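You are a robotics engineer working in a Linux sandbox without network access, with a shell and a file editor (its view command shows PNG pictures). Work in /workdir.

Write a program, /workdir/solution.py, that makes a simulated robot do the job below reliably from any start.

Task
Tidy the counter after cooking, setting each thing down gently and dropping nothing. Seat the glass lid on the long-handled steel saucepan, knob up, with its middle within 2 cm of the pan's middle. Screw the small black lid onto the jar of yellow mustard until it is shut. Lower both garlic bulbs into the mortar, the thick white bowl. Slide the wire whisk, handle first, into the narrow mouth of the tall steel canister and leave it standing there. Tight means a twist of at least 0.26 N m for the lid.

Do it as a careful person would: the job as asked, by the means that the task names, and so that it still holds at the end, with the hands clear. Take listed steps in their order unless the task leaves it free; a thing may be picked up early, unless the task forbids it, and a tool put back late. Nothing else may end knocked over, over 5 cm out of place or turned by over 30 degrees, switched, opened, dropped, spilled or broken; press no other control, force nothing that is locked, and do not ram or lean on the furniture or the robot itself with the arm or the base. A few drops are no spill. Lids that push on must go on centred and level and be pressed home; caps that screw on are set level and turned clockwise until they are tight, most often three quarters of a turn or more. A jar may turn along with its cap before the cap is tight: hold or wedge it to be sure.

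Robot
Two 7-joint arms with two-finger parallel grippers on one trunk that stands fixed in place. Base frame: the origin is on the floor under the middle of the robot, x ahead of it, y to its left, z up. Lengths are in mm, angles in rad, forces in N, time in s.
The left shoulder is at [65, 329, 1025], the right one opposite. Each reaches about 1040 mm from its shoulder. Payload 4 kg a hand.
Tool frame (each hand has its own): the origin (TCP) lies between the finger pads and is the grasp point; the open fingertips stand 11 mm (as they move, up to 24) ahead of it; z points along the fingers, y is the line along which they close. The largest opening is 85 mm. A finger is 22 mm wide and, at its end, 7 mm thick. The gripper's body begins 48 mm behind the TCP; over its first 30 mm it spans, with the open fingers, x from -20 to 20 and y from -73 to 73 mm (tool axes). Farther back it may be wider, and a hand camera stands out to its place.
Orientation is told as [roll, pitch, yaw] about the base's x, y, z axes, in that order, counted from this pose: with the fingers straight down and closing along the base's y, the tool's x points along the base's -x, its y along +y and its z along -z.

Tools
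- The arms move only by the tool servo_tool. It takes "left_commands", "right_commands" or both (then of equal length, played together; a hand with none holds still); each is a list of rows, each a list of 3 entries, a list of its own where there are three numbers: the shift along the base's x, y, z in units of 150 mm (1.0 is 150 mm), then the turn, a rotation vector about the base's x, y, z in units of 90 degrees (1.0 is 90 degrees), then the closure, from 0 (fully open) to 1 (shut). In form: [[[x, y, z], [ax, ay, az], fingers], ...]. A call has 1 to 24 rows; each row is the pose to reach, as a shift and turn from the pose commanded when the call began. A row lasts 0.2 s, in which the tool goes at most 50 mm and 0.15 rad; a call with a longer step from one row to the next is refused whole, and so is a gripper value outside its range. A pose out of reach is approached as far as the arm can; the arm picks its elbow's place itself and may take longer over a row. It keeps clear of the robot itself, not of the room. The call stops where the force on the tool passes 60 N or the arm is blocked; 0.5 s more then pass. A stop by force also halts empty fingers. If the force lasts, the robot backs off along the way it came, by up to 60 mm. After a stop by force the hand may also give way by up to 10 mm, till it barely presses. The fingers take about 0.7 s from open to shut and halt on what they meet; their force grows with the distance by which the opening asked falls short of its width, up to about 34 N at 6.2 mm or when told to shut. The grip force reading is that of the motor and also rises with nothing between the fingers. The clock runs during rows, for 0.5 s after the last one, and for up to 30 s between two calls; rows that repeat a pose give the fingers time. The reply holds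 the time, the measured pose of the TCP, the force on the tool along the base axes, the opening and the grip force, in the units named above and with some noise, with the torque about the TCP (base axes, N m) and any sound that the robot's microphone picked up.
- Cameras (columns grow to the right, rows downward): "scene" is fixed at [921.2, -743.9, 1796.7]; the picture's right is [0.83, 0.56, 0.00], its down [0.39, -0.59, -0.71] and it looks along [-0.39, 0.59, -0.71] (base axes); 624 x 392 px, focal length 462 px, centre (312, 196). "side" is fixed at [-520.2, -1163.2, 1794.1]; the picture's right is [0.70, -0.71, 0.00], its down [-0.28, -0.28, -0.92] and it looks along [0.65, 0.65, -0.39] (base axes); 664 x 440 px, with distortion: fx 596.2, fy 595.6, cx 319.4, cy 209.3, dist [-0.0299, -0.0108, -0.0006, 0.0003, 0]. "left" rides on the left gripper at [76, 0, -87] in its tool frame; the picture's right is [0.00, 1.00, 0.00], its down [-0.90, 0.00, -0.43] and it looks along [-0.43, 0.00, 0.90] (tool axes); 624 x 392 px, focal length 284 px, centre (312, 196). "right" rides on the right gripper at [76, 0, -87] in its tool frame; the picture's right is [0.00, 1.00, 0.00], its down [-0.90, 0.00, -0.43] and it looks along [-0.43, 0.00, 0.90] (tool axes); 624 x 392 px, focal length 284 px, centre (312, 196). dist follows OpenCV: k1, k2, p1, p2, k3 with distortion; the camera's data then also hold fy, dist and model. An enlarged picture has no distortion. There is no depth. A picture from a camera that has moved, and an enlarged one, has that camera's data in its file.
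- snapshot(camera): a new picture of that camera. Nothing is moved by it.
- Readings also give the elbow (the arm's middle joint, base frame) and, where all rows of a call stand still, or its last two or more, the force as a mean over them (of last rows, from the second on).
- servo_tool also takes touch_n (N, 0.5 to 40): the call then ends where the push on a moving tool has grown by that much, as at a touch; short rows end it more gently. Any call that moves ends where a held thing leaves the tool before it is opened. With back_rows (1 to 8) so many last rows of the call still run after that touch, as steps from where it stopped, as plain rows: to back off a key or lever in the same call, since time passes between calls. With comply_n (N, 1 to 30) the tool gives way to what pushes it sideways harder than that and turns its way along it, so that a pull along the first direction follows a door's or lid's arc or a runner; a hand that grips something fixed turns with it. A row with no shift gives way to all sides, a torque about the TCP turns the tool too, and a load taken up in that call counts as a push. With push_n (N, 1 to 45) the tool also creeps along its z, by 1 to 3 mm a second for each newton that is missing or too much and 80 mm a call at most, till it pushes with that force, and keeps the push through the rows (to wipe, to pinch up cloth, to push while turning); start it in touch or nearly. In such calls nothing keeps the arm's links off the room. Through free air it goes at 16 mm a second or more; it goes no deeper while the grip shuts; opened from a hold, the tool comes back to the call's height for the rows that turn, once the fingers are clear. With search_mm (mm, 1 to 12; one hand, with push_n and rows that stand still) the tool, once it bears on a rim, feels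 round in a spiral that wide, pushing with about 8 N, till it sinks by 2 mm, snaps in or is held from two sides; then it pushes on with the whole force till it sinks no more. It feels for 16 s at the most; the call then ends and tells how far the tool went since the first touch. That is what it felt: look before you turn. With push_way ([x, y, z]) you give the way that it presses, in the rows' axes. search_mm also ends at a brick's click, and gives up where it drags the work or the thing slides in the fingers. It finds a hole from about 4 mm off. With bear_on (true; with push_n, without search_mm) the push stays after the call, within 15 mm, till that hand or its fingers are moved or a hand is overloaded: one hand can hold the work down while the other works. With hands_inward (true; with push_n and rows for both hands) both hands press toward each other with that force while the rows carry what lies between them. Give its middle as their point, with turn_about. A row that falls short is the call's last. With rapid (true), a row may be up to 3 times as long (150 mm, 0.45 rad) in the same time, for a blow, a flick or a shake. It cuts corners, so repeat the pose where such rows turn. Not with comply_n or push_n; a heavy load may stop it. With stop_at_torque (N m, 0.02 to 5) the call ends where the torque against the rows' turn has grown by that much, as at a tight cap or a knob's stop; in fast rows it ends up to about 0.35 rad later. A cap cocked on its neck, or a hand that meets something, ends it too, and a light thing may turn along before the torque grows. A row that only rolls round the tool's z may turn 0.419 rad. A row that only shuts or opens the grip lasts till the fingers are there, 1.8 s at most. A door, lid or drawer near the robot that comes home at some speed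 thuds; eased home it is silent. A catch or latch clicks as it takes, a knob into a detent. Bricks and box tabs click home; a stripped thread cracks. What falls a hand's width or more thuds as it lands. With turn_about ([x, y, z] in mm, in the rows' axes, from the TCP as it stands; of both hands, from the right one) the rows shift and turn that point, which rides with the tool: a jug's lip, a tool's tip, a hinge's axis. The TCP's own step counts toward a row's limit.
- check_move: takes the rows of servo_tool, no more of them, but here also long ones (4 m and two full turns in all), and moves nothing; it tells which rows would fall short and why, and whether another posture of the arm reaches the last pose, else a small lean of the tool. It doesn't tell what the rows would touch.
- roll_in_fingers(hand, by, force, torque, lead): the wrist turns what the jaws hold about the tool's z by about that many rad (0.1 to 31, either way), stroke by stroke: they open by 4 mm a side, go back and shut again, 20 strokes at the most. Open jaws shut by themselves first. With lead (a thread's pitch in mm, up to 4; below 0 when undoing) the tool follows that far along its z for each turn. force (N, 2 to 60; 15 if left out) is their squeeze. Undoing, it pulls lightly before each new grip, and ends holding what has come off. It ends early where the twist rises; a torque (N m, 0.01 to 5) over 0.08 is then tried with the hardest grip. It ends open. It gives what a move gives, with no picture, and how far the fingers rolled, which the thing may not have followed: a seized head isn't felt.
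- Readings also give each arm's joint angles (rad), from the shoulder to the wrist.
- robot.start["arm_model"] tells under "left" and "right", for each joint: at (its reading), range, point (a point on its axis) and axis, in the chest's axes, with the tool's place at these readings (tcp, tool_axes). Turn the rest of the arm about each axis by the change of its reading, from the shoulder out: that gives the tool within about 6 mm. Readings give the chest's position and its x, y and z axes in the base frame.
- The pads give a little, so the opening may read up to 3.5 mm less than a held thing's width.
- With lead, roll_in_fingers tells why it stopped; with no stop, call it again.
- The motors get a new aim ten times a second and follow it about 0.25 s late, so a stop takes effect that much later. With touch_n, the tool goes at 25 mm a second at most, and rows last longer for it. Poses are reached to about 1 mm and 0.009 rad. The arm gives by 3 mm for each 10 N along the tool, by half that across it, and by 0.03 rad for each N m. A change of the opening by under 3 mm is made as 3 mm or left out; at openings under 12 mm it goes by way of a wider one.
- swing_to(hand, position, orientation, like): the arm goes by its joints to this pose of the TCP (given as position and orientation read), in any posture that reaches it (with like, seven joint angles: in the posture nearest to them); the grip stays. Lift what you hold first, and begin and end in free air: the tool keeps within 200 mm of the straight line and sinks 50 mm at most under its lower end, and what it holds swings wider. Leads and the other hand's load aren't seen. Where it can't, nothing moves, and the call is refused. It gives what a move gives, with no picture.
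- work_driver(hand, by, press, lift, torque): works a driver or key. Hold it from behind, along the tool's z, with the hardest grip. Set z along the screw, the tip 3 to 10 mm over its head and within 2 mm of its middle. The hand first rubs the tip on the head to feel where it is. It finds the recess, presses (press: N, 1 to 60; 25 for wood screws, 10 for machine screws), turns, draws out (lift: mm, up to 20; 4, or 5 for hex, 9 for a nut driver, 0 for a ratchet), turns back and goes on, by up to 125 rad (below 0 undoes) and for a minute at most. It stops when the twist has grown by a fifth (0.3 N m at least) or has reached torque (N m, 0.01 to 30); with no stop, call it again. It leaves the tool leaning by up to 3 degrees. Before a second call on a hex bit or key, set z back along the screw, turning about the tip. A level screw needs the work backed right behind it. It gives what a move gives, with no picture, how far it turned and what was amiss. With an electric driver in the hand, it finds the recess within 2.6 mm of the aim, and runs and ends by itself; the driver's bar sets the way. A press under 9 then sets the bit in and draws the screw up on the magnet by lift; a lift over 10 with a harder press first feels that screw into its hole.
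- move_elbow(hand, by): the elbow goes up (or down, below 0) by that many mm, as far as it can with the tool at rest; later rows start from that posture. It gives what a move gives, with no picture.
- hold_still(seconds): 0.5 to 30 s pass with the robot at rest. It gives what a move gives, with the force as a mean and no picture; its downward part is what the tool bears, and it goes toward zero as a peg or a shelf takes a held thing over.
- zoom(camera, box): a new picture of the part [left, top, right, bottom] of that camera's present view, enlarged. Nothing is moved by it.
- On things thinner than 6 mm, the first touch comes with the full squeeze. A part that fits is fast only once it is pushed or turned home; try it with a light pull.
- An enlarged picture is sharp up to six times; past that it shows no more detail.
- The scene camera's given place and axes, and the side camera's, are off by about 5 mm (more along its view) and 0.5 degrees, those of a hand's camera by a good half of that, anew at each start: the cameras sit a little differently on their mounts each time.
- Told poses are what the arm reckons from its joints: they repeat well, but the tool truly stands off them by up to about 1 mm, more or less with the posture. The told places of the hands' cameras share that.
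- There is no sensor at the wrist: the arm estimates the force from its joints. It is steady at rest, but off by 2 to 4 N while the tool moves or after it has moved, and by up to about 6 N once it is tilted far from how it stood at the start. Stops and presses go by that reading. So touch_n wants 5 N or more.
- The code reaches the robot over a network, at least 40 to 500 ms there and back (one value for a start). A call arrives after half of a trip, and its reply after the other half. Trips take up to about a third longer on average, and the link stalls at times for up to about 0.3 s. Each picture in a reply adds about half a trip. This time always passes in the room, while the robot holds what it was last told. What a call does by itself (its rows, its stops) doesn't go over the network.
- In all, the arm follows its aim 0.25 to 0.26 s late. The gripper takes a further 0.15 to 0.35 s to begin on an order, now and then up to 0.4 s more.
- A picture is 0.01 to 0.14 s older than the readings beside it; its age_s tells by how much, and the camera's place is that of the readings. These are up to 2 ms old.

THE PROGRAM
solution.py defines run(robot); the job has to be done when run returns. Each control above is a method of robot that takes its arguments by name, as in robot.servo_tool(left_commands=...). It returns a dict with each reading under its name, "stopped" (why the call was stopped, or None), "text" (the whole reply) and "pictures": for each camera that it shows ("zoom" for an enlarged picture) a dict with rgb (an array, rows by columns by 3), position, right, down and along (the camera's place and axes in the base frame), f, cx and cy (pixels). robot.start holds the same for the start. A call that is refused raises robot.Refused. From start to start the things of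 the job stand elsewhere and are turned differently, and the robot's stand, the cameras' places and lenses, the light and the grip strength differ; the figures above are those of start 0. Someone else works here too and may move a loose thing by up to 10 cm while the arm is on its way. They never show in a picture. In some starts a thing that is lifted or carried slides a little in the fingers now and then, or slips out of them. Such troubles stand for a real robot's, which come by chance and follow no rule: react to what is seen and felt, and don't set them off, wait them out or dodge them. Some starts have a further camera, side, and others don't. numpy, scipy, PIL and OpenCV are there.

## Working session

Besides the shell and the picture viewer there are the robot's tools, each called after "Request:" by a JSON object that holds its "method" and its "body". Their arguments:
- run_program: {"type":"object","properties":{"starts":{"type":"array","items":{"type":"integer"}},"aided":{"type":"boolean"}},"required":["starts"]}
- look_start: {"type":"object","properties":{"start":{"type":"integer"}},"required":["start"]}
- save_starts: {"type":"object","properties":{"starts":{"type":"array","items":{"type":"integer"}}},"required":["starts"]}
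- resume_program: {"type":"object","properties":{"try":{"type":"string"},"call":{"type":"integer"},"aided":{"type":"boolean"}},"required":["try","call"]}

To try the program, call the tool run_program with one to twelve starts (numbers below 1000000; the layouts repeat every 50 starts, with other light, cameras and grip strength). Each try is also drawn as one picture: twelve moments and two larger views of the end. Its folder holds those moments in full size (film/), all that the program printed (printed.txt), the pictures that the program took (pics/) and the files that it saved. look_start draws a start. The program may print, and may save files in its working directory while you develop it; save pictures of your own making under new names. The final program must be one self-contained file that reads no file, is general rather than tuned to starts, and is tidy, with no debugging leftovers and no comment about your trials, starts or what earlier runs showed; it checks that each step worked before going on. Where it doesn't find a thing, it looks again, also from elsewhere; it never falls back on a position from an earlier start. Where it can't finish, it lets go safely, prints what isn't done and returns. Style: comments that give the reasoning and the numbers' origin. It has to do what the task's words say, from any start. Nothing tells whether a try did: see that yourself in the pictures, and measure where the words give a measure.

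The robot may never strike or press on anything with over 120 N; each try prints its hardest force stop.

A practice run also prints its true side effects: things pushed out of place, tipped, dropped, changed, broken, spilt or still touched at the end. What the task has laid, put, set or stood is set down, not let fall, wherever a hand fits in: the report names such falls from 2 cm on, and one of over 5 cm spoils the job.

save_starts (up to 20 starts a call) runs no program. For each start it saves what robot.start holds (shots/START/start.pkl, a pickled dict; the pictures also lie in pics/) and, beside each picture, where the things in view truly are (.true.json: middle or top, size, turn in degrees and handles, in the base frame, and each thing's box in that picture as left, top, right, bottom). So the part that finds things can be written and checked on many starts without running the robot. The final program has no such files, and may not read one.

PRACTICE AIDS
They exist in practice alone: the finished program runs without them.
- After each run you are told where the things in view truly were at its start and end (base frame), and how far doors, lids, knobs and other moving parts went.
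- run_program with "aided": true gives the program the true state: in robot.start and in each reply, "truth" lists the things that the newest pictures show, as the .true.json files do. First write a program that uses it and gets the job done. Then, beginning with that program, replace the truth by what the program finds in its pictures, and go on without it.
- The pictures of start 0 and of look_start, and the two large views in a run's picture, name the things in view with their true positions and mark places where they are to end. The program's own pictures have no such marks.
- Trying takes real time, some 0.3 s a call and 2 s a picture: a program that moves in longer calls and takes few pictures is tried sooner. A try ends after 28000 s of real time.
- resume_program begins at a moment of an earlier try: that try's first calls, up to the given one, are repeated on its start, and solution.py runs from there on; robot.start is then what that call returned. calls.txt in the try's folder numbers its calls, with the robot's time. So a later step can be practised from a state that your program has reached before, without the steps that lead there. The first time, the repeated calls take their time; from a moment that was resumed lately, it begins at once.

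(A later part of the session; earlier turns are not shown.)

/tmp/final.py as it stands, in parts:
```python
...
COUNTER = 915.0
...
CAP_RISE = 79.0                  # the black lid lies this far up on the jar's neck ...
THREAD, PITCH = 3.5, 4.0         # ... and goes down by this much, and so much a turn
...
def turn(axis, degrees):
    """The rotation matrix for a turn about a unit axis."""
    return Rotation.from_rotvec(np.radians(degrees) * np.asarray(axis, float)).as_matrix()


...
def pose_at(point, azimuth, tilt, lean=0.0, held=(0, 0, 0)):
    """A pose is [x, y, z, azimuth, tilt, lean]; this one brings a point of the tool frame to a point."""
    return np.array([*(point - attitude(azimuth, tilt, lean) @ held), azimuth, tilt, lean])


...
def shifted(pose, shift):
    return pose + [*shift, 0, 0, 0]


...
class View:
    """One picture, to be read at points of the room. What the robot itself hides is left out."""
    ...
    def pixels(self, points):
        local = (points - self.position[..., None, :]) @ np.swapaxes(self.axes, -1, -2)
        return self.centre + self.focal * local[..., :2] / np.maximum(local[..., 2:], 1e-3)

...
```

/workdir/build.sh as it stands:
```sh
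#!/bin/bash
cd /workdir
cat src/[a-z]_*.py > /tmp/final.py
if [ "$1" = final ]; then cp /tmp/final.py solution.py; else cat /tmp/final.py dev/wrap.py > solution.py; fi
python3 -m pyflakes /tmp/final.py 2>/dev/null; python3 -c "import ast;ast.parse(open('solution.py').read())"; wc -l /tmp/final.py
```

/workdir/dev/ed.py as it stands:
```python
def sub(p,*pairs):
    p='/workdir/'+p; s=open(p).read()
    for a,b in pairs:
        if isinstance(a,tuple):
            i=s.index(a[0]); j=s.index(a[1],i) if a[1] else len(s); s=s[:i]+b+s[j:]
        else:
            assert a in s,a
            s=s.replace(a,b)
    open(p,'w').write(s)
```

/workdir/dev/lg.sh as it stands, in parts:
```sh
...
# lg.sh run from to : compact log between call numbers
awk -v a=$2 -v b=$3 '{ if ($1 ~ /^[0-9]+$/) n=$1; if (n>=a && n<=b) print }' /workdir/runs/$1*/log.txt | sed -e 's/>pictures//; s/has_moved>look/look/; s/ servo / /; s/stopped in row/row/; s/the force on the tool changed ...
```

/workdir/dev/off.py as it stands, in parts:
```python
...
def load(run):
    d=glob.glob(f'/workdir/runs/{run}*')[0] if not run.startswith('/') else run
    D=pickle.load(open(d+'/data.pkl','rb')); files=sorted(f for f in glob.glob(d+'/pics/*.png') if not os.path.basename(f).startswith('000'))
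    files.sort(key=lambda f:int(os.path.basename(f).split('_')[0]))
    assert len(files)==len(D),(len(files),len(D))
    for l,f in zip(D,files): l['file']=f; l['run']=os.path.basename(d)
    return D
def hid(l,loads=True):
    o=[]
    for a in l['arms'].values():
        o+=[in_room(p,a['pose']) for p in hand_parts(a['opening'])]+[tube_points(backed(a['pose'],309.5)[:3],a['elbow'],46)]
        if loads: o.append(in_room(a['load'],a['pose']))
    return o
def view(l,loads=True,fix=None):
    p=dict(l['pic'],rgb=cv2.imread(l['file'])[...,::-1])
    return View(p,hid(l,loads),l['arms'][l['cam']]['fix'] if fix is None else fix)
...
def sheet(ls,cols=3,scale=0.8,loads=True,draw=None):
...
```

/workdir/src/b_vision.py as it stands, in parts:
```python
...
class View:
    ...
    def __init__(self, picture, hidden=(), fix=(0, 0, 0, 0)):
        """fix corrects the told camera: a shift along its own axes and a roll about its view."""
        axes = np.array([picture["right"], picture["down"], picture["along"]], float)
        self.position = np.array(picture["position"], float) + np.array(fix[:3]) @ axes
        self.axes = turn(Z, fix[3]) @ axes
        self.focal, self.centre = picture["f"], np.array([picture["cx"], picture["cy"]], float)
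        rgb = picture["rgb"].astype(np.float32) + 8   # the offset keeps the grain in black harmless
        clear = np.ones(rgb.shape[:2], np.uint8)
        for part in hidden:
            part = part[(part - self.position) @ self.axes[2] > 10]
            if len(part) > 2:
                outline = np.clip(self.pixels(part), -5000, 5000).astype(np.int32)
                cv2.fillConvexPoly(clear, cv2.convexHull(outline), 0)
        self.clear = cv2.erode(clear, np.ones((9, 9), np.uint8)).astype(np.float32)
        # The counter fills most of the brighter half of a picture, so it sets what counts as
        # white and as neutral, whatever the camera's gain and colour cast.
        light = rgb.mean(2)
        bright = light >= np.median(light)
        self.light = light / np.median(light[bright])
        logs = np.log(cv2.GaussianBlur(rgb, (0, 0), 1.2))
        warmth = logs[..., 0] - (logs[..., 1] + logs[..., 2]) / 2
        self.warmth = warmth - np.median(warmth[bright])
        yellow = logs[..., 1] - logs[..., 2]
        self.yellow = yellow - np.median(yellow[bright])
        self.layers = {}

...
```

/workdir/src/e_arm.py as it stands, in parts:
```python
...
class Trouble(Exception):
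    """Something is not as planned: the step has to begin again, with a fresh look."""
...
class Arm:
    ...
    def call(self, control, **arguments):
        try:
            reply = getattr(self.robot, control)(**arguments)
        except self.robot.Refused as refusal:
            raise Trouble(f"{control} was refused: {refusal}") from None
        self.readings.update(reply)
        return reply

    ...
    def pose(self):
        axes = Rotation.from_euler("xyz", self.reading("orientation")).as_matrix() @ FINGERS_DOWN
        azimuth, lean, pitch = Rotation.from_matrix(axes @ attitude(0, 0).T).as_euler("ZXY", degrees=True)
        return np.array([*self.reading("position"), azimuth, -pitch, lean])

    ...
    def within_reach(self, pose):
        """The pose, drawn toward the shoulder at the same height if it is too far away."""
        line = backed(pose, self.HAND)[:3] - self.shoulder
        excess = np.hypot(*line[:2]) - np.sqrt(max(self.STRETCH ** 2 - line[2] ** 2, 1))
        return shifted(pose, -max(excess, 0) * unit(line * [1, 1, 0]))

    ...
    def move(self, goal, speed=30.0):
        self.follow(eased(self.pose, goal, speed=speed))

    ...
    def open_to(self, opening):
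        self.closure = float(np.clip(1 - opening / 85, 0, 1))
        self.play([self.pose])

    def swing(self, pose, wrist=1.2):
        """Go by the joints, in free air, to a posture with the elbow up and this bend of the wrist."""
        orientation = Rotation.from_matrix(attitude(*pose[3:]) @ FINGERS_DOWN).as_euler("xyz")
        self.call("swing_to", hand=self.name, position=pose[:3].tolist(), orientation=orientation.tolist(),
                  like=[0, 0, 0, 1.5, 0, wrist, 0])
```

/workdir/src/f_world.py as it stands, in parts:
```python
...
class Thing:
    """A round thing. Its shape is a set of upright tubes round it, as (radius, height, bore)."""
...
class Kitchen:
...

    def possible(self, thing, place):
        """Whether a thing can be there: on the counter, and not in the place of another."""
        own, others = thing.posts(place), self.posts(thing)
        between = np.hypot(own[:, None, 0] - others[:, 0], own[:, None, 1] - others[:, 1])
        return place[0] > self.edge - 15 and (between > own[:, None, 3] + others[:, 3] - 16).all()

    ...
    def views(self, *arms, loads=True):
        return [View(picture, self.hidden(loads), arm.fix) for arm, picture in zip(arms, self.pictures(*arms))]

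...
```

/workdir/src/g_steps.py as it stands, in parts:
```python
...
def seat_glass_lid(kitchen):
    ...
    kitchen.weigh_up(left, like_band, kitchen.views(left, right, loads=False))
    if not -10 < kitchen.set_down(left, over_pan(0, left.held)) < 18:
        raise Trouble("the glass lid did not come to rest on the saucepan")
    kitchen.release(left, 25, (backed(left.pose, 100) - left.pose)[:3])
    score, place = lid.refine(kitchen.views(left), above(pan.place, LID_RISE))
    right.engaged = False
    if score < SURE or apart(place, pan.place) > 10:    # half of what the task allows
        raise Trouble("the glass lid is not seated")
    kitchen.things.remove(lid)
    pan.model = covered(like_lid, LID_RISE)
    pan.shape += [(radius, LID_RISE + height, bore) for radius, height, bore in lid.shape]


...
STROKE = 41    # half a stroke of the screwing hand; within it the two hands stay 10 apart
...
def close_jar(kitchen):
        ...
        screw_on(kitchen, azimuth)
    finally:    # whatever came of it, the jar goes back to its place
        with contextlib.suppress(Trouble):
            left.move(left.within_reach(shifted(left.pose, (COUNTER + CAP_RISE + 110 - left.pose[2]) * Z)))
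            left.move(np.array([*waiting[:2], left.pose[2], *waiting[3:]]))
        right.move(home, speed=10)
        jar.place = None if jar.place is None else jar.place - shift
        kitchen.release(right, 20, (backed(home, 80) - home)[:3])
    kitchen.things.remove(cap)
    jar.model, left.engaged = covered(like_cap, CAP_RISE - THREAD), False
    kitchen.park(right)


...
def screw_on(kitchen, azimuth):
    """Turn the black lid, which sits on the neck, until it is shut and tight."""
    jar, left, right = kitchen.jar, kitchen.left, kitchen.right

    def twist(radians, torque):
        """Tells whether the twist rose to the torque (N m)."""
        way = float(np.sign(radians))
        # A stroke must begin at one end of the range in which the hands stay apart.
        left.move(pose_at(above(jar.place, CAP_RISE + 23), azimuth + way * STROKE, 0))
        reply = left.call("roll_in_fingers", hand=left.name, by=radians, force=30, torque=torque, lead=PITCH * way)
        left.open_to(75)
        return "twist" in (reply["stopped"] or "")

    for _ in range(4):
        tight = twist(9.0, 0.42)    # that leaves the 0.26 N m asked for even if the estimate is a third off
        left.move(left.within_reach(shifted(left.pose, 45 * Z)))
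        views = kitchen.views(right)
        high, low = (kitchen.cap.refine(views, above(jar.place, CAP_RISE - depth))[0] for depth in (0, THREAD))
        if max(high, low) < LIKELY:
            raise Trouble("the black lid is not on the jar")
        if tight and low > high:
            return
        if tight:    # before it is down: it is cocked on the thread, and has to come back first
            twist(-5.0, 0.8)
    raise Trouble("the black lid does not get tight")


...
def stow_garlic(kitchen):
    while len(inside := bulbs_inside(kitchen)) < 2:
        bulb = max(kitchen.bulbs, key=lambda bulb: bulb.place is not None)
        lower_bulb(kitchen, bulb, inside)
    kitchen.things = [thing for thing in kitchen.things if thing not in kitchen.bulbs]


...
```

```bash
cd /workdir && for s in 1 3 6; do echo == $s; grep -n -B14 -A4 TROUBLE runs/018_start$s/log.txt | sed -e 's/>pictures//; s/has_moved>look/look/; s/ servo / /; s/stopped in row/row/; s/the force on the tool changed by.*/touch/' | cut -c1-220; done; grep -h -E "CAP|HANG|roll_" runs/018*/log.txt | cut -c1-230
```

```text
== 1
87-90 t215 L roll_ close_jar>screw_on>twist [663.8 165.8 1014.7 -33.1 -0.1 0.5] w75.6 F[-0 0 0] q[0.2 0.8 -0.1 0.7 0.1 1.6 0.3] STOP the twist at the wrist rose to the torque asked for 4.573 
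88-91 t216 L close_jar>screw_on>twist>open_to [663.8 165.8 1014.6 -33.1 -0.1 0.5] w75.6 F[-0 0 -0] q[0.2 0.8 -0.1 0.7 0.1 1.6 0.3]   
89-92 t217 L close_jar>screw_on>move [663.5 166.1 1059.7 -33.1 -0.1 0.5] w75.6 F[-1 2 -2] q[0.2 0.9 -0.1 0.5 0.1 1.8 0.3]   
90-94 PIC right close_jar>screw_on>views 
91-   CAP 79.0 0.61
92-   CAP 75.5 0.82
93-95 t220 L close_jar>move [650.2 169.7 1104.2 -33.1 -0.1 0.5] w75.6 F[1 1 -2] q[0.3 0.9 -0.1 0.3 0.1 1.9 0.3]   
94-96 t224 L close_jar>move [637.9 309.3 1104.2 45.0 -0.1 0.0] w75.6 F[1 -1 -2] q[0.1 0.7 0.1 0.7 -0.1 1.8 -0.8]   
95-97 t227 R close_jar>move [688.6 136.8 959.1 25.2 75.1 0.2] w59.2 F[-0 -0 4] q[0.5 0.9 -0.4 1.7 -0.5 -0.9 0.6]   
96-98 t228 R close_jar>release>open_to [688.6 136.8 959.1 25.2 75.1 0.2] w80.0 F[0 -1 3] q[0.5 0.9 -0.4 1.7 -0.5 -0.9 0.6]   
97-99 t230 R close_jar>release>move [618.8 104.1 979.6 25.2 75.1 0.2] w80.0 F[1 -1 2] q[0.5 0.8 -0.4 1.9 -0.5 -1.0 0.5]   
98-100 t234 L park>travel>park>travel [430.2 419.4 1285.7 0.2 42.1 -0.2] w75.6 F[-0 1 -2] q[0.1 -0.3 0.3 1.6 -0.1 1.1 0.3]   
99-101 t236 L park>travel>park>open_to [430.2 419.4 1285.7 0.2 42.1 -0.1] w85.0 F[-0 1 -2] q[0.1 -0.3 0.3 1.6 -0.1 1.1 0.3]   
100-102 t241 R close_jar>park>travel [600.0 -200.8 1265.0 14.8 92.1 -0.1] w80.0 F[0 -1 3] q[-0.1 0.0 -0.3 2.2 0.1 -0.7 -0.1]   
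101:   TROUBLE ('swing_to was refused: it found no way there; nothing moved',) close_jar>park>swing>_ti
102-105 t244 R let_go>park>travel>move [599.9 -200.5 1265.0 14.9 92.1 -0.1] w80.0 F[0 -1 3] q[-0.1 0.0 -0.3 2.2 0.1 -0.7 -0.1]   
103-106 t250 R swing let_go>park>swing [430.4 -419.6 1284.6 0.1 42.3 -0.1] w80.0 F[1 -2 2] q[-0.1 -0.3 0.3 1.6 -0.2 1.2 0.4]   
104-107 t252 R let_go>park>open_to [430.4 -419.7 1284.5 0.1 42.2 -0.1] w85.0 F[1 -2 2] q[-0.1 -0.3 0.3 1.6 -0.2 1.2 0.4]   
105-108 t254 L survey>travel [569.6 339.7 1289.6 -0.3 42.3 0.2] w85.0 F[-1 3 -3] q[0.1 -0.0 0.2 1.3 -0.0 1.1 0.0]   
== 3
66-69 t155 R close_jar>grip>open_to [521.9 131.2 984.5 -10.1 75.1 0.1] w80.4 F[-2 -0 0] q[1.0 1.0 -0.5 1.5 -1.4 -1.6 0.8]   
67-71 PIC right look>views [('lid', '[-0 -0 17]', 0)]
68-       jar[629 113]0.68[3.8 0.2] garlic[675 16]0.57[0.2 0.8]
69-72 t158 R close_jar>grip>move [574.1 123.1 972.4 -10.3 75.1 0.1] w80.0 F[-3 -1 -1] q[0.9 1.0 -0.5 1.4 -1.3 -1.5 0.8]   
70-74 PIC right look>views [('lid', '[-0 -0 17]', 0)]
71-       jar[627 112]0.88[2.2 -0.5] garlic[596 28]0.68[-0.5 2.0] garlic[675 16]0.59[0.2 0.8]
72-75 t161 R close_jar>grip>move [585.9 120.0 967.6 -10.0 74.6 -0.2] w80.4 F[-3 0 -2] q[0.9 1.0 -0.5 1.4 -1.3 -1.5 0.8]   
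73-76 t163 R close_jar>grip>feel>creep [620.1 113.4 959.4 -10.0 75.2 -0.2] w80.0 F[-3 2 -0] q[0.8 1.0 -0.5 1.4 -1.3 -1.4 0.8]   
74-77 t165 R close_jar>grip>open_to [619.9 113.5 959.6 -9.9 75.2 -0.2] w59.6 F[-3 2 -0] q[0.8 1.0 -0.5 1.4 -1.3 -1.4 0.8]   
75-78 t166 R close_jar>move [619.9 113.5 959.6 -9.9 75.2 -0.2] w59.6 F[-3 2 -0] q[0.8 1.0 -0.5 1.4 -1.3 -1.4 0.8]   
76-80 PIC right look>views [('lid', '[-0 -0 17]', 0)]
77-       
78-82 PIC right look>views [('lid', '[-0 -0 17]', 0)]
79-       
80:   TROUBLE ('the jar is not where it seemed to be',) close_jar>has_moved>_ti
81-83 t171 L close_jar>move [591.7 310.5 1103.6 44.6 -0.2 -0.1] w50.8 F[1 -0 -2] q[0.1 0.5 0.2 0.9 -0.1 1.7 -0.7]   ('[-1 -0 17]', 0) 
82-84 t172 L close_jar>move [591.7 310.3 1103.5 45.1 -0.2 -0.1] w50.8 F[1 0 -2] q[0.1 0.5 0.2 0.9 -0.1 1.7 -0.7]   ('[-1 -0 17]', 0) 
83-85 t173 R close_jar>move [619.9 113.6 959.6 -9.9 75.2 -0.2] w59.6 F[-3 2 -0] q[0.8 1.0 -0.5 1.4 -1.3 -1.4 0.8]   
84-86 t174 R close_jar>release>open_to [619.9 113.6 959.7 -9.9 75.2 -0.2] w80.0 F[-3 2 -0] q[0.8 1.0 -0.5 1.4 -1.3 -1.4 0.8]   
== 6
13-   SURVEY edge 534.0 [('toaster', '[918 -360 915]', 0.98), ('glass lid', '[639 258 915]', 0.8), ('saucepan', '[820 168 915]', 0.8), ('canister', '[664 -460 915]', 0.93), ('black lid', '[600 58 915]', 0.81), ('jar', '[
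14-17 t56 R grip>travel>park>travel [430.4 -420.0 1285.4 0.1 41.9 -0.1] w85.0 F[2 1 2] q[-0.2 -0.3 0.2 1.6 -0.2 1.2 0.4]   
15-18 t57 R grip>travel>park>open_to [430.7 -419.9 1285.2 0.1 41.9 -0.1] w85.0 F[2 1 2] q[-0.2 -0.3 0.2 1.6 -0.2 1.2 0.4]   
16-19 t61 L seat_glass_lid>pick>grip>travel [571.2 265.9 1055.2 -7.0 37.9 -0.1] w85.0 F[1 0 1] q[0.1 0.1 0.0 1.9 -0.0 0.4 0.0]   
17-20 t62 L seat_glass_lid>pick>grip>open_to [571.2 266.1 1055.2 -7.0 37.9 -0.1] w66.4 F[1 0 1] q[0.1 0.1 0.0 1.9 -0.0 0.4 0.0]   
18-22 PIC left look>views 
19-       glass lid[639 260]0.91[-1.2 0.0] black lid[600 58]0.91[-0.2 -1.8] garlic[719 19]0.47[-3.2 -1.2]
20-23 t65 L seat_glass_lid>pick>grip>move [600.5 264.9 1015.4 -6.9 37.8 -0.2] w66.4 F[1 -0 2] q[0.1 0.2 0.0 1.9 -0.0 0.3 0.0]   
21-25 PIC left look>views 
22-       glass lid[640 260]0.96[-0.2 0.2] black lid[600 58]0.88[-0.2 -1.8] garlic[719 19]0.49[-3.2 -1.2]
23-26 t68 L seat_glass_lid>pick>grip>move [611.2 263.9 1004.2 -6.4 38.0 0.4] w66.4 F[-1 0 2] q[0.1 0.3 0.0 1.9 0.0 0.3 -0.0]   
24-27 t70 L pick>grip>feel>creep [632.6 260.9 976.4 -6.9 37.8 -0.1] w66.4 F[-1 1 2] q[0.1 0.3 -0.0 1.9 -0.0 0.2 0.0]   
25-28 t72 L seat_glass_lid>pick>grip>open_to [632.5 260.6 976.5 -7.0 37.9 -0.1] w40.3 F[-2 2 3] q[0.1 0.3 -0.0 1.9 -0.0 0.2 0.0]   
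26-29 t75 L seat_glass_lid>pick>move [633.2 261.6 999.1 -7.0 38.2 -0.1] w0.0 F[1 -0 1] q[0.1 0.3 -0.0 1.9 -0.0 0.3 0.0] STOP row 6 (left hand): the held thing left the tool; the commanded pose is now the   ('[-28 2 48]',
27:   TROUBLE ('the left hand did not get there: row 6 (left hand): the held thing left the tool; the commanded pose is now the measured one',) seat_glass_lid>pick>move>_ti
28-31 t77 L let_go>release>open_to [633.1 261.5 999.3 -6.9 38.2 -0.1] w16.0 F[1 -0 2] q[0.1 0.3 -0.0 1.9 -0.0 0.3 0.0]   ('[-28 1 48]', 0) 
29-32 t79 L let_go>release>move [602.6 265.3 1038.1 -6.9 38.2 -0.1] w16.0 F[0 0 1] q[0.1 0.2 -0.0 1.9 -0.0 0.4 0.0]   
30-33 t83 L let_go>park>travel [430.1 420.2 1285.0 -0.1 42.1 -0.2] w16.0 F[-1 2 2] q[-0.1 -0.3 0.2 1.6 -0.2 1.2 0.4]   
31-34 t84 L let_go>park>open_to [430.1 420.3 1285.1 -0.1 42.1 -0.2] w85.0 F[-0 2 2] q[-0.1 -0.3 0.2 1.6 -0.2 1.2 0.4]   
   HANG like_band 0.72 [-32.5 -0.0 53.5] [0.615 0.002 -0.788] -> [-32.5 0.2 53.5] [0.608 -0.002 -0.794] tilt 0.8 centre [818.2 220.4 1089.3] [([819.0, 220.0, 1090.0], 0)]
   HANG like_cap 0.48 [-0.1 0.0 23.1] [-0.005 0.000 -1.000] -> [3.1 0.0 24.4] [-0.009 -0.002 -1.000] tilt 0.5 centre [664.6 169.4 1024.3] [([664.0, 168.0, 1026.0], 0)]
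90 t215 L roll_ close_jar>screw_on>twist [663.8 165.8 1014.7 -33.1 -0.1 0.5] w75.6 F[-0 0 0] q[0.2 0.8 -0.1 0.7 0.1 1.6 0.3] STOP the twist at the wrist rose to the torque asked for 4.573 
   CAP 79.0 0.61
   CAP 75.5 0.82
152 t354 L roll_ close_jar>screw_on>twist [675.7 167.0 1017.5 63.4 0.0 0.1] w74.0 F[-1 0 2] q[0.4 0.9 0.5 0.6 -0.4 1.7 -1.2] STOP the twist at the wrist rose to the torque asked for 0.035 
   CAP 79.0 0.55
   CAP 75.5 0.83
   HANG like_band 0.67 [-28.9 -0.0 55.8] [0.557 0.004 -0.830] -> [-28.1 -0.1 56.3] [0.561 0.006 -0.828] tilt 0.4 centre [770.8 170.4 1089.7] [([770.0, 170.0, 1090.0], 0)]
   HANG like_cap 0.4 [0.6 -0.0 23.1] [-0.007 0.002 -1.000] -> [1.2 -0.1 23.1] [-0.003 0.013 -1.000] tilt 0.5 centre [627.4 92.5 1025.3] [([627.0, 92.0, 1026.0], 0)]
90 t212 L roll_ close_jar>screw_on>twist [625.8 91.4 1014.9 -51.7 -0.2 -0.3] w74.8 F[0 -1 0] q[0.3 0.8 -0.2 0.8 0.1 1.6 0.5] STOP the twist at the wrist rose to the torque asked for 4.241 
   CAP 79.0 0.49
   CAP 75.5 0.72
   HANG like_handle 0.81 [-169.8 0.0 -115.7] [0.814 -0.012 0.581] -> [-165.7 8.8 -111.6] [0.808 -0.054 0.587] tilt 2.6 centre [526.7 -401.4 1276.5] [([528.0, -403.0, 1267.0], 2)]
   HANG like_band 0.72 [-28.0 0.0 55.2] [0.558 -0.006 -0.830] -> [-28.2 0.3 54.3] [0.562 -0.011 -0.827] tilt 0.3 centre [771.9 221.6 1090.3] [([772.0, 221.0, 1090.0], 0)]
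   HANG like_cap 0.43 [0.4 0.0 23.0] [0.000 0.002 -1.000] -> [-1.2 0.5 22.1] [0.011 -0.033 -0.999] tilt 2.0 centre [625.5 111.5 1027.1] [([626.0, 112.0, 1026.0], 1)]
170 t365 L roll_ close_jar>screw_on>twist [625.1 112.9 1016.6 -150.7 0.2 -0.1] w75.2 F[1 0 -1] q[0.2 0.8 -0.4 0.8 0.3 1.6 2.1] STOP the twist at the wrist rose to the torque asked for 4.346 
   CAP 79.0 0.61
   CAP 75.5 0.78
   HANG like_handle 0.75 [-207.6 0.0 -33.9] [0.981 -0.003 0.193] -> [-207.1 0.9 -31.5] [0.982 -0.007 0.190] tilt 0.4 centre [569.3 -381.3 1272.9] [([570.0, -382.0, 1269.0], 0)]
   HANG like_band 0.7 [-29.3 0.0 55.4] [0.559 -0.004 -0.829] -> [-29.7 0.1 56.2] [0.562 -0.006 -0.827] tilt 0.3 centre [772.8 271.1 1088.9] [([773.0, 270.0, 1091.0], 0)]
   HANG like_cap 0.59 [-0.5 0.0 23.0] [0.002 -0.004 -1.000] -> [-3.6 0.3 24.1] [0.003 -0.026 -1.000] tilt 1.4 centre [642.2 79.2 1024.4] [([642.0, 79.0, 1026.0], 1)]
130 t317 L roll_ close_jar>screw_on>twist [644.1 83.3 1012.4 -22.0 -0.2 -0.9] w85.0 F[1 -1 2] q[0.4 0.9 -0.1 0.6 0.0 1.7 -0.0] STOP the twist at the wrist rose to the torque asked for 4.573 
   CAP 79.0 0.49
   CAP 75.5 0.82
   HANG like_handle 0.73 [-203.2 -0.0 -51.5] [0.962 -0.000 0.275] -> [-209.0 13.0 -51.9] [0.959 -0.062 0.276] tilt 3.5 centre [609.5 -297.2 1266.3] [([610.0, -297.0, 1268.0], 3)]
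   HANG like_band 0.57 [-30.0 0.0 55.6] [0.565 -0.002 -0.825] -> [-34.8 2.1 56.3] [0.601 -0.041 -0.798] tilt 3.7 centre [718.7 219.2 1086.4] [([721.0, 219.0, 1091.0], 0)]
   HANG like_cap 0.4 [-0.3 -0.0 23.4] [-0.002 0.003 -1.000] -> [-1.3 0.0 22.4] [-0.100 0.001 -0.995] tilt 5.7 centre [571.6 -38.5 1027.3] [([571.0, -39.0, 1029.0], 5)]
111 t257 L roll_ close_jar>screw_on>twist [574.9 -39.1 1014.3 -10.1 -0.5 0.1] w74.8 F[0 -1 -1] q[0.6 0.9 -0.1 0.6 0.0 1.7 -0.5] STOP the twist at the wrist rose to the torque asked for 4.503 
   CAP 79.0 0.5
   CAP 75.5 0.72
   HANG like_handle 0.47 [-210.5 -0.0 -13.1] [0.995 0.000 0.096] -> [-213.6 9.2 -14.2] [0.992 -0.043 0.114] tilt 2.6 centre [558.6 -214.8 1268.9] [([557.0, -215.0, 1268.0], 0)]
   HANG like_band 0.69 [-31.6 -0.0 53.3] [0.615 0.004 -0.788] -> [-31.0 0.0 53.5] [0.634 0.004 -0.773] tilt 1.4 centre [821.5 168.1 1090.0] [([821.0, 169.0, 1090.0], 0)]
   HANG like_cap 0.56 [-0.4 0.0 23.3] [0.002 -0.004 -1.000] -> [0.5 0.4 23.1] [0.019 -0.032 -0.999] tilt 2.1 centre [604.0 14.6 1026.6] [([604.0, 15.0, 1027.0], 0)]
125 t286 L roll_ close_jar>screw_on>twist [603.2 14.0 1014.7 -132.1 0.6 0.1] w74.3 F[0 -1 1] q[0.4 0.9 -0.3 0.7 0.2 1.6 1.7] STOP the twist at the wrist rose to the torque asked for 4.328 
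   CAP 79.0 0.56
   CAP 75.5 0.86
   HANG like_handle 0.69 [-202.7 0.0 -49.8] [0.962 0.001 0.274] -> [-205.5 0.9 -49.5] [0.961 -0.004 0.278] tilt 0.2 centre [665.9 -459.1 1269.7] [([666.0, -460.0, 1269.0], 1)]
   HANG like_band 0.71 [-31.7 -0.0 52.3] [0.620 0.002 -0.784] -> [-31.5 0.2 52.3] [0.609 -0.002 -0.793] tilt 0.9 centre [824.3 270.4 1089.9] [([824.0, 270.0, 1090.0], 0)]
   HANG like_cap 0.51 [-0.4 -0.0 22.9] [-0.002 0.000 -1.000] -> [-1.1 0.2 23.7] [0.003 -0.015 -1.000] tilt 1.1 centre [676.2 190.8 1024.7] [([676.0, 191.0, 1026.0], 0)]
97 t225 L roll_ close_jar>screw_on>twist [676.9 189.7 1015.6 -21.7 -0.2 -0.2] w74.1 F[-0 0 0] q[0.2 0.9 0.0 0.6 -0.0 1.7 0.2] STOP the twist at the wrist rose to the torque asked for 4.416 
   CAP 79.0 0.54
   CAP 75.5 0.82
   HANG like_handle 0.74 [-197.1 0.0 -67.6] [0.936 -0.005 0.352] -> [-198.3 1.4 -64.1] [0.938 -0.012 0.345] tilt 0.8 centre [660.6 -284.8 1272.4] [([661.0, -285.0, 1275.0], 1)]
   HANG like_band 0.67 [-29.2 0.0 54.9] [0.559 -0.004 -0.829] -> [-29.1 0.7 54.8] [0.546 -0.017 -0.838] tilt 1.3 centre [719.1 270.1 1089.4] [([720.0, 270.0, 1090.0], 0)]
   HANG like_cap 0.45 [-0.4 0.0 22.9] [-0.003 0.000 -1.000] -> [1.0 0.5 22.9] [0.001 -0.035 -0.999] tilt 2.2 centre [605.2 15.0 1026.1] [([605.0, 15.0, 1027.0], 1)]
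87 t218 L roll_ close_jar>screw_on>twist [604.3 14.2 1015.1 -143.0 0.2 0.1] w73.5 F[1 -1 1] q[0.4 0.9 -0.4 0.6 0.3 1.7 1.8] STOP the twist at the wrist rose to the torque asked for 4.503 
   CAP 79.0 0.45
   CAP 75.5 0.76
   HANG like_handle 0.72 [-209.8 0.0 -15.0] [0.994 -0.008 0.105] -> [-208.3 0.9 -7.8] [0.997 -0.012 0.081] tilt 1.5 centre [516.3 -316.1 1274.5] [([518.0, -316.0, 1276.0], 1)]
```

```bash
cd /workdir && for s in 1 2 3 4 5 6 7 9; do echo == $s; grep -E "HOLD|twist>move|roll_" runs/018_start$s/log.txt | cut -c1-150;  grep -c "seat_cap>feel" runs/018_start$s/log.txt; done; cat > /tmp/a.py <<'E'
exec(open('dev/off.py').read())
D=load('018_start3')
ls=[l for l in D if l['n'] in (74,80)]+[l for l in D if 'seat_cap' in l['where'] or 'screw_on' in l['where']]
sheet(ls,cols=2,scale=1.1)
E
python3 /tmp/a.py
```

```text
== 1
   HOLD 25 [-36 24 0]
89 t184 L servo close_jar>screw_on>twist>move [664.5 168.1 1016.5 66.1 0.1 0.3] w64.8 F[1 2 -1] q[0.3 0.8 0.2 0.7 -0.2 1.6 -1.3]   
90 t215 L roll_ close_jar>screw_on>twist [663.8 165.8 1014.7 -33.1 -0.1 0.5] w75.6 F[-0 0 0] q[0.2 0.8 -0.1 0.7 0.1 1.6 0.3] STOP the twist at the wri
   HOLD 25 [-24 24 0]
151 t341 L servo close_jar>screw_on>twist>move [676.1 166.7 1017.4 66.2 -0.1 -0.1] w68.4 F[2 1 -0] q[0.4 0.9 0.6 0.6 -0.4 1.7 -1.3]   
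152 t354 L roll_ close_jar>screw_on>twist [675.7 167.0 1017.5 63.4 0.0 0.1] w74.0 F[-1 0 2] q[0.4 0.9 0.5 0.6 -0.4 1.7 -1.2] STOP the twist at the wri
1
== 2
   HOLD -5 [0 0 0]
89 t182 L servo close_jar>screw_on>twist>move [626.7 91.3 1017.2 36.1 0.0 -0.1] w64.8 F[-2 -0 -1] q[0.4 0.8 0.1 0.8 -0.1 1.6 -1.0]   
90 t212 L roll_ close_jar>screw_on>twist [625.8 91.4 1014.9 -51.7 -0.2 -0.3] w74.8 F[0 -1 0] q[0.3 0.8 -0.2 0.8 0.1 1.6 0.5] STOP the twist at the wri
1
== 3
   HOLD -10 [0 0 0]
   HOLD -15 [0 0 0]
169 t336 L servo close_jar>screw_on>twist>move [624.1 111.6 1017.1 26.2 -0.0 0.3] w64.8 F[1 0 -2] q[0.5 0.8 0.2 0.8 -0.2 1.6 -0.7]   
170 t365 L roll_ close_jar>screw_on>twist [625.1 112.9 1016.6 -150.7 0.2 -0.1] w75.2 F[1 0 -1] q[0.2 0.8 -0.4 0.8 0.3 1.6 2.1] STOP the twist at the w
5
== 4
   HOLD 25 [-24 24 0]
   HOLD 25 [-24 24 0]
   HOLD 25 [-24 24 0]
129 t266 L servo close_jar>screw_on>twist>move [645.1 83.2 1017.3 66.3 0.1 -0.1] w65.3 F[1 -2 -1] q[0.5 0.9 0.2 0.6 -0.2 1.7 -1.5]   
130 t317 L roll_ close_jar>screw_on>twist [644.1 83.3 1012.4 -22.0 -0.2 -0.9] w85.0 F[1 -1 2] q[0.4 0.9 -0.1 0.6 0.0 1.7 -0.0] STOP the twist at the w
1
== 5
   HOLD -20 [-48 12 0]
   HOLD -20 [-48 12 0]
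110 t226 L servo close_jar>screw_on>twist>move [573.8 -38.8 1016.9 20.9 -0.1 0.0] w64.4 F[1 -0 -1] q[0.6 0.9 -0.0 0.6 0.0 1.7 -1.0]   
111 t257 L roll_ close_jar>screw_on>twist [574.9 -39.1 1014.3 -10.1 -0.5 0.1] w74.8 F[0 -1 -1] q[0.6 0.9 -0.1 0.6 0.0 1.7 -0.5] STOP the twist at the 
1
== 6
   HOLD 5 [12 48 0]
124 t257 L servo close_jar>screw_on>twist>move [602.9 12.9 1017.3 46.2 0.1 0.3] w64.4 F[0 1 1] q[0.6 0.9 0.3 0.6 -0.2 1.7 -1.3]   
125 t286 L roll_ close_jar>screw_on>twist [603.2 14.0 1014.7 -132.1 0.6 0.1] w74.3 F[0 -1 1] q[0.4 0.9 -0.3 0.7 0.2 1.6 1.7] STOP the twist at the wri
2
== 7
   HOLD 25 [-24 0 0]
96 t194 L servo close_jar>screw_on>twist>move [677.0 190.0 1017.4 66.1 -0.1 0.3] w64.4 F[-1 -0 -0] q[0.3 0.9 0.3 0.6 -0.2 1.7 -1.3]   
97 t225 L roll_ close_jar>screw_on>twist [676.9 189.7 1015.6 -21.7 -0.2 -0.2] w74.1 F[-0 0 0] q[0.2 0.9 0.0 0.6 -0.0 1.7 0.2] STOP the twist at the wr
1
== 9
   HOLD -5 [-24 12 0]
86 t189 L servo close_jar>screw_on>twist>move [603.9 14.2 1017.5 36.1 -0.1 0.0] w64.9 F[-2 0 1] q[0.6 0.8 0.1 0.6 -0.1 1.7 -1.1]   
87 t218 L roll_ close_jar>screw_on>twist [604.3 14.2 1015.1 -143.0 0.2 0.1] w73.5 F[1 -1 1] q[0.4 0.9 -0.4 0.6 0.3 1.7 1.8] STOP the twist at the wris
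1
```

View /tmp/m1.png

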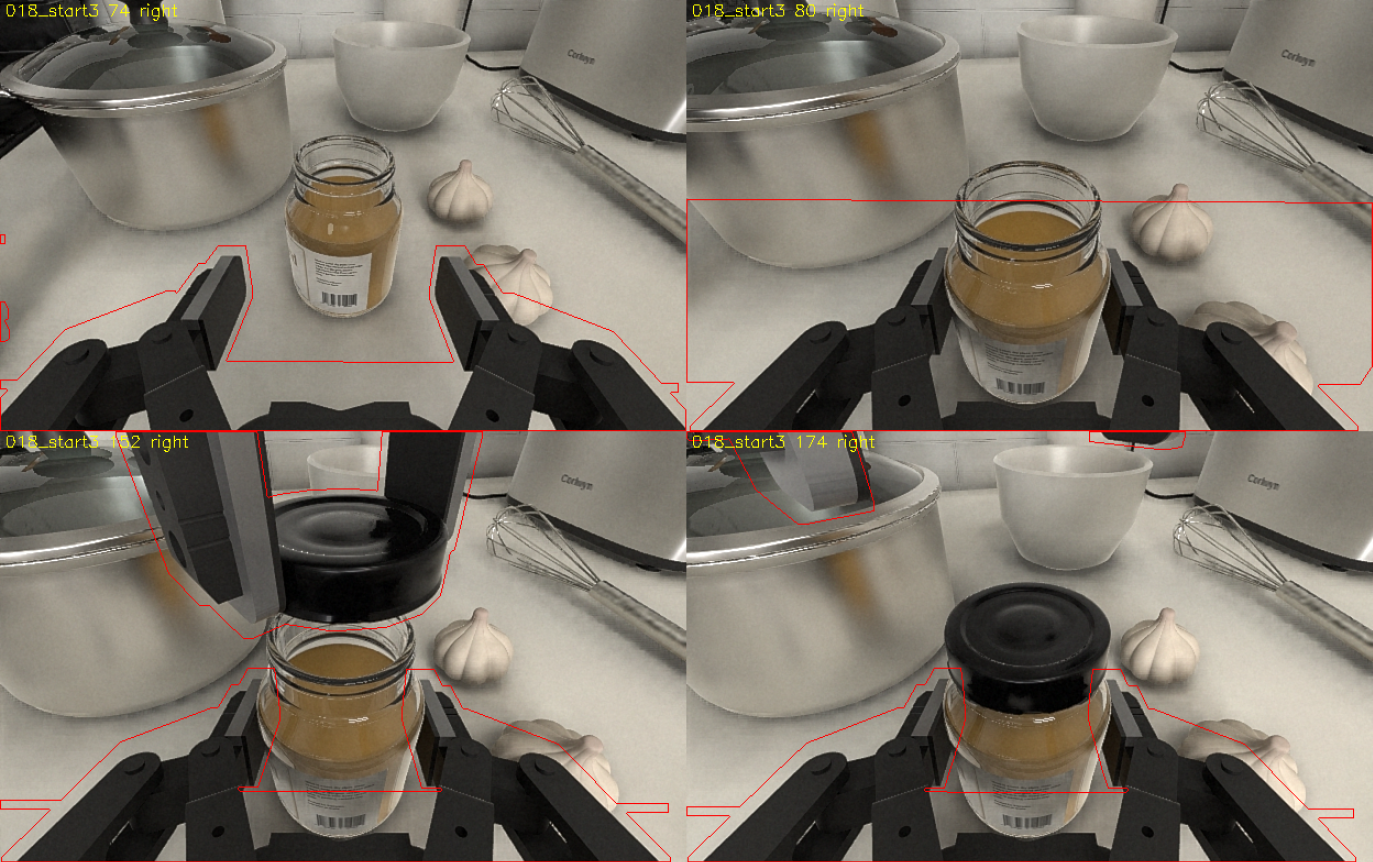

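```bash
cd /workdir && cat > /tmp/a.py <<'E'
exec(open('dev/off.py').read())
D=load('018_start3')
l=[l for l in D if l['n']==80][0]
v=view(l); p=dict(l['pic'],rgb=cv2.imread(l['file'])[...,::-1])
for i,part in enumerate(hid(l)):
    w=View(p,[part],l['arms']['right']['fix']); m=1-w.clear.mean()
    if m>0.02:
        q=part[(part-w.position)@w.axes[2]>10]; px=w.pixels(q) if len(q) else None
        print(i,round(m,2),len(part),len(q),px.min(0).round(),px.max(0).round())
E
python3 /tmp/a.py; sed -n 84,90p runs/018_start9/calls.txt | cut -c1-400
cat > solution.py <<'E'
import numpy as np
from scipy.spatial.transform import Rotation
def run(robot):
    yaw0=robot.start['left_orientation'][2]
    for i in range(5):
        r=robot.roll_in_fingers(hand='left',by=1.35,force=30,torque=0.42,lead=4)
        d=(r['left_orientation'][2]-yaw0+np.pi)%(2*np.pi)-np.pi
        print(i,round(r['clock'],1),r['fingers rolled'],round(np.degrees(d)),r['left_position'],r['left_gripper_width'],r['stopped'])
        if i==0 or r['stopped']: print(r['text'][:300])
        if r['stopped']: break
        n=int(abs(d)/0.3)+1
        robot.servo_tool(left_commands=[[[0,0,0],[0,0,-d*k/n/(np.pi/2)],0.24] for k in range(1,n+1)])
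E
```

```text
14 0.11 312 312 [-523.  332.] [1115. 1274.]
15 0.43 98 10 [-131.  186.] [713. 346.]
22 0.08 48 48 [388. 257.] [818. 651.]
25 0.08 48 48 [-206.  256.] [228. 648.]
84 186.8 s servo_tool
85 187.7 s servo_tool
86 189.0 s servo_tool
87 218.5 s roll_in_fingers
88 219.4 s servo_tool
89 221.1 s servo_tool
90 222.2 s hold_still
```

Request:
{"method": "resume_program", "body": {"try": "018_start9", "call": 86}}

```text
start 9: the program ran to its end; ended at 232 s after 7 calls; force stops 0; side effects: mustard jar is still touched; picture: runs/019_start9/film.png
truly, at the start (base frame, mm): saucepan lid middle [540.0, 360.0, 944.0], turned -90.0 degrees; saucepan middle [720.0, 353.0, 964.0], turned 90.0 degrees; mustard jar middle [628.0, 2.0, 958.0], turned 152.0 degrees; garlic bulb middle [638.0, 94.0, 937.0], turned 162.0 degrees; mortar middle [816.0, 82.0, 960.0], turned -90.0 degrees; garlic bulb middle [628.0, -159.0, 937.0], turned -51.0 degrees; whisk middle [648.0, -73.0, 932.0], turned 101.0 degrees; steel canister middle [515.0, -320.0, 1005.0], turned -29.0 degrees; lid middle [500.0, 160.0, 921.0], turned -90.0 degrees; sponge middle [600.0, -470.0, 931.0]; toaster browning dial middle [672.0, -290.0, 953.0], turned to 100.0 degrees (shut 0.0, open 250.0); toaster cancel button middle [675.0, -230.0, 953.0], slid to -0.0 (shut 0.0, open 2.0); toaster lever middle [781.0, -260.0, 1041.0], slid to -0.0 (shut 0.0, open 76.0)
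truly, at the end (base frame, mm): saucepan lid middle [721.0, 269.0, 1031.0], turned -99.0 degrees; saucepan middle [720.0, 353.0, 964.0], turned 90.0 degrees; mustard jar middle [604.0, 14.0, 958.0], turned 152.0 degrees; garlic bulb middle [638.0, 94.0, 937.0], turned 162.0 degrees; mortar middle [816.0, 82.0, 960.0], turned -90.0 degrees; garlic bulb middle [628.0, -159.0, 937.0], turned -51.0 degrees; whisk middle [648.0, -73.0, 932.0], turned 101.0 degrees; steel canister middle [515.0, -320.0, 1005.0], turned -29.0 degrees; lid middle [604.0, 14.0, 998.0], turned 53.0 degrees; top counter drawer middle [707.0, -171.0, 785.0], slid to 0.0 (shut 0.0, open 495.0); toaster browning dial middle [672.0, -290.0, 953.0], turned to 100.0 degrees (shut 0.0, open 250.0); toaster lever middle [781.0, -260.0, 1041.0], slid to -0.0 (shut 0.0, open 76.0); toaster middle [812.0, -260.0, 1010.0], turned -90.0 degrees; second counter drawer middle [707.0, -171.0, 640.0], slid to 0.0 (shut 0.0, open 495.0); kitchen roll middle [990.0, -30.0, 1030.0], turned -90.0 degrees; cooking spoon middle [938.0, 303.0, 1047.0], turned 144.0 degrees
truly, parts that move: toaster browning dial turns from 0 (shut) to 250 (open) degrees: 100 at the start, 100 to 100 on the way, 100 at the end; toaster cancel button slides from 0 (shut) to 2 (open) mm: -0 at the start, -0 to -0 on the way, -0 at the end; toaster lever slides from 0 (shut) to 76 (open) mm: -0 at the start, -0 to -0 on the way, -0 at the end; top counter drawer slides from 0 (shut) to 495 (open) mm: 0 at the start, 0 to 0 on the way, 0 at the end; second counter drawer slides from 0 (shut) to 495 (open) mm: 0 at the start, 0 to 0 on the way, 0 at the end
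0 196.7 1.344 -78 [603.8, 13.5, 1016.0] 73.9 None
clock: 196.7
left_position: [603.8, 13.5, 1016.0]
left_orientation: [-0.002, 0.002, 2.417]
left_wrist_force: [-0.9, -0.4, 0.7]
left_mean force: [-0.48, -0.76, 0.79]
left_torque: [0.01, -0.24, -0.17]
left_gripper_width: 73.9
left_grip_force: 0.0
left_joint angles: [0.483, 0.852, -0.141, 0.653, 0.108,
1 206.2 1.344 -77 [603.6, 13.6, 1015.2] 73.9 None
2 215.9 1.344 -77 [603.7, 14.1, 1014.9] 73.9 None
3 232.1 0.367 -33 [604.0, 13.8, 1015.1] 73.9 the twist at the wrist rose to the torque asked for
clock: 232.1
left_position: [604.0, 13.8, 1015.1]
left_orientation: [0.003, -0.001, -3.095]
left_wrist_force: [-0.9, 0.8, 0.3]
left_mean force: [-0.73, 0.85, 0.45]
left_torque: [-0.35, -0.21, -0.28]
left_gripper_width: 73.9
left_grip_force: 0.1
left_joint angles: [0.648, 0.857, 0.41, 0.665, -0.311,
```

```bash
cd /workdir && cat > /tmp/e.py <<'E'
exec(open('dev/ed.py').read())
sub('src/b_vision.py',("part = part[(part - self.position) @ self.axes[2] > 10]","part = part[(part - self.position) @ self.axes[2] > 25]    # past the camera's own case"))
sub('src/e_arm.py',(('''        self.call("swing_to"''',None),'''        for _ in range(5):    # the search for a way fails now and then by chance
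            with contextlib.suppress(Trouble):
                return self.call("swing_to", hand=self.name, position=pose[:3].tolist(),
                                 orientation=orientation.tolist(), like=[0, 0, 0, 1.5, 0, wrist, 0])
        raise Trouble(f"the {self.name} arm finds no way to change its posture")
'''))
sub('src/f_world.py',('''    def possible(self''','''    def forget(self, *stowed):
        self.things = [thing for thing in self.things if thing not in stowed]

    def possible(self'''))
sub('src/g_steps.py',("kitchen.things.remove(lid)","kitchen.forget(lid)"),("kitchen.things.remove(cap)","kitchen.forget(cap)"),
("kitchen.things = [thing for thing in kitchen.things if thing not in kitchen.bulbs]","kitchen.forget(*kitchen.bulbs)"),
(("    def twist(radians, torque)","        views = kitchen.views(right)\n        high"),'''    def twist(way, strokes, torque):
        """Tells whether the twist rose to the torque (N m) within so many strokes."""
        height = COUNTER + CAP_RISE + 23
        for _ in range(strokes):
            # One stroke a call keeps the hands apart: it begins at one end of their range and
            # leaves 12 degrees at the other for the last, hard turn.
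            left.move(pose_at([*jar.place[:2], height], azimuth + way * STROKE, 0))
            reply = left.call("roll_in_fingers", hand=left.name, by=way * float(np.radians(2 * STROKE - 12)),
                              force=30, torque=torque, lead=way * PITCH)
            height = max(left.pose[2], COUNTER + CAP_RISE + 23 - THREAD)
            left.open_to(72)
            if reply["stopped"]:
                return "twist" in reply["stopped"]
        return False

    for _ in range(3):
        tight = twist(+1, 8, 0.42)    # that leaves the 0.26 N m asked for even if the estimate is a third off
        left.move(left.within_reach(shifted(left.pose, 45 * Z)))
'''),
("twist(-5.0, 0.8)","twist(-1, 4, 0.8)"))
E
python3 /tmp/e.py && ./build.sh && cat >> solution.py <<'E'

# test of undoing
_so = screw_on
def screw_on(kitchen, azimuth):
    global THREAD
    _so(kitchen, azimuth)
    r0 = Thing.refine; n=[0]
    def fake(self, views, guess):
        s,p = r0(self, views, guess); n[0]+=1
        return (0.99 if n[0]==1 else s), p
    Thing.refine = fake
    _so(kitchen, azimuth)
    Thing.refine = r0
E
```

```text
1418 /tmp/final.py
```

Request:
{"method": "run_program", "body": {"starts": [8], "aided": true}}

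```text
start 8: the program ran to its end; ended at 758 s after 295 calls; force stops 0; side effects: none; picture: runs/020_start8/film.png
truly, at the start (base frame, mm): saucepan lid middle [640.0, 310.0, 944.0], turned -90.0 degrees; saucepan middle [820.0, 303.0, 964.0], turned 90.0 degrees; mustard jar middle [687.0, 67.0, 958.0], turned 66.0 degrees; garlic bulb middle [613.0, -59.0, 937.0], turned -86.0 degrees; mortar middle [914.0, 13.0, 960.0], turned -60.0 degrees; garlic bulb middle [738.0, -22.0, 937.0], turned -41.0 degrees; whisk middle [748.0, -123.0, 932.0], turned 101.0 degrees; steel canister middle [583.0, -309.0, 1005.0], turned -78.0 degrees; lid middle [600.0, 110.0, 921.0], turned -90.0 degrees; sponge middle [700.0, -520.0, 931.0]; toaster browning dial middle [772.0, -340.0, 953.0], turned to 100.0 degrees (shut 0.0, open 250.0)
truly, at the end (base frame, mm): saucepan lid middle [820.0, 220.0, 1030.0], turned -91.0 degrees; saucepan middle [820.0, 303.0, 964.0], turned 90.0 degrees; mustard jar middle [687.0, 66.0, 958.0], turned 66.0 degrees; garlic bulb middle [946.0, 3.0, 968.0], turned -72.0 degrees; mortar middle [914.0, 13.0, 960.0], turned -60.0 degrees; garlic bulb middle [901.0, 6.0, 972.0], turned -69.0 degrees; whisk middle [584.0, -310.0, 1066.0], turned -142.0 degrees; steel canister middle [583.0, -309.0, 1005.0], turned -78.0 degrees
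truly, parts that move: toaster browning dial turns from 0 (shut) to 250 (open) degrees: 100 at the start, 100 to 100 on the way, 100 at the end; toaster cancel button slides from 0 (shut) to 2 (open) mm: -0 at the start, -0 to -0 on the way, -0 at the end; toaster lever slides from 0 (shut) to 76 (open) mm: -0 at the start, -0 to -0 on the way, -0 at the end; top counter drawer slides from 0 (shut) to 495 (open) mm: 0 at the start, 0 to 0 on the way, 0 at the end; second counter drawer slides from 0 (shut) to 495 (open) mm: 0 at the start, 0 to 0 on the way, 0 at the end
Trying again: the left hand did not get there: stopped in row 6 (left hand): the held thing left the tool; the commanded pose is now the measured one.
All done.
```

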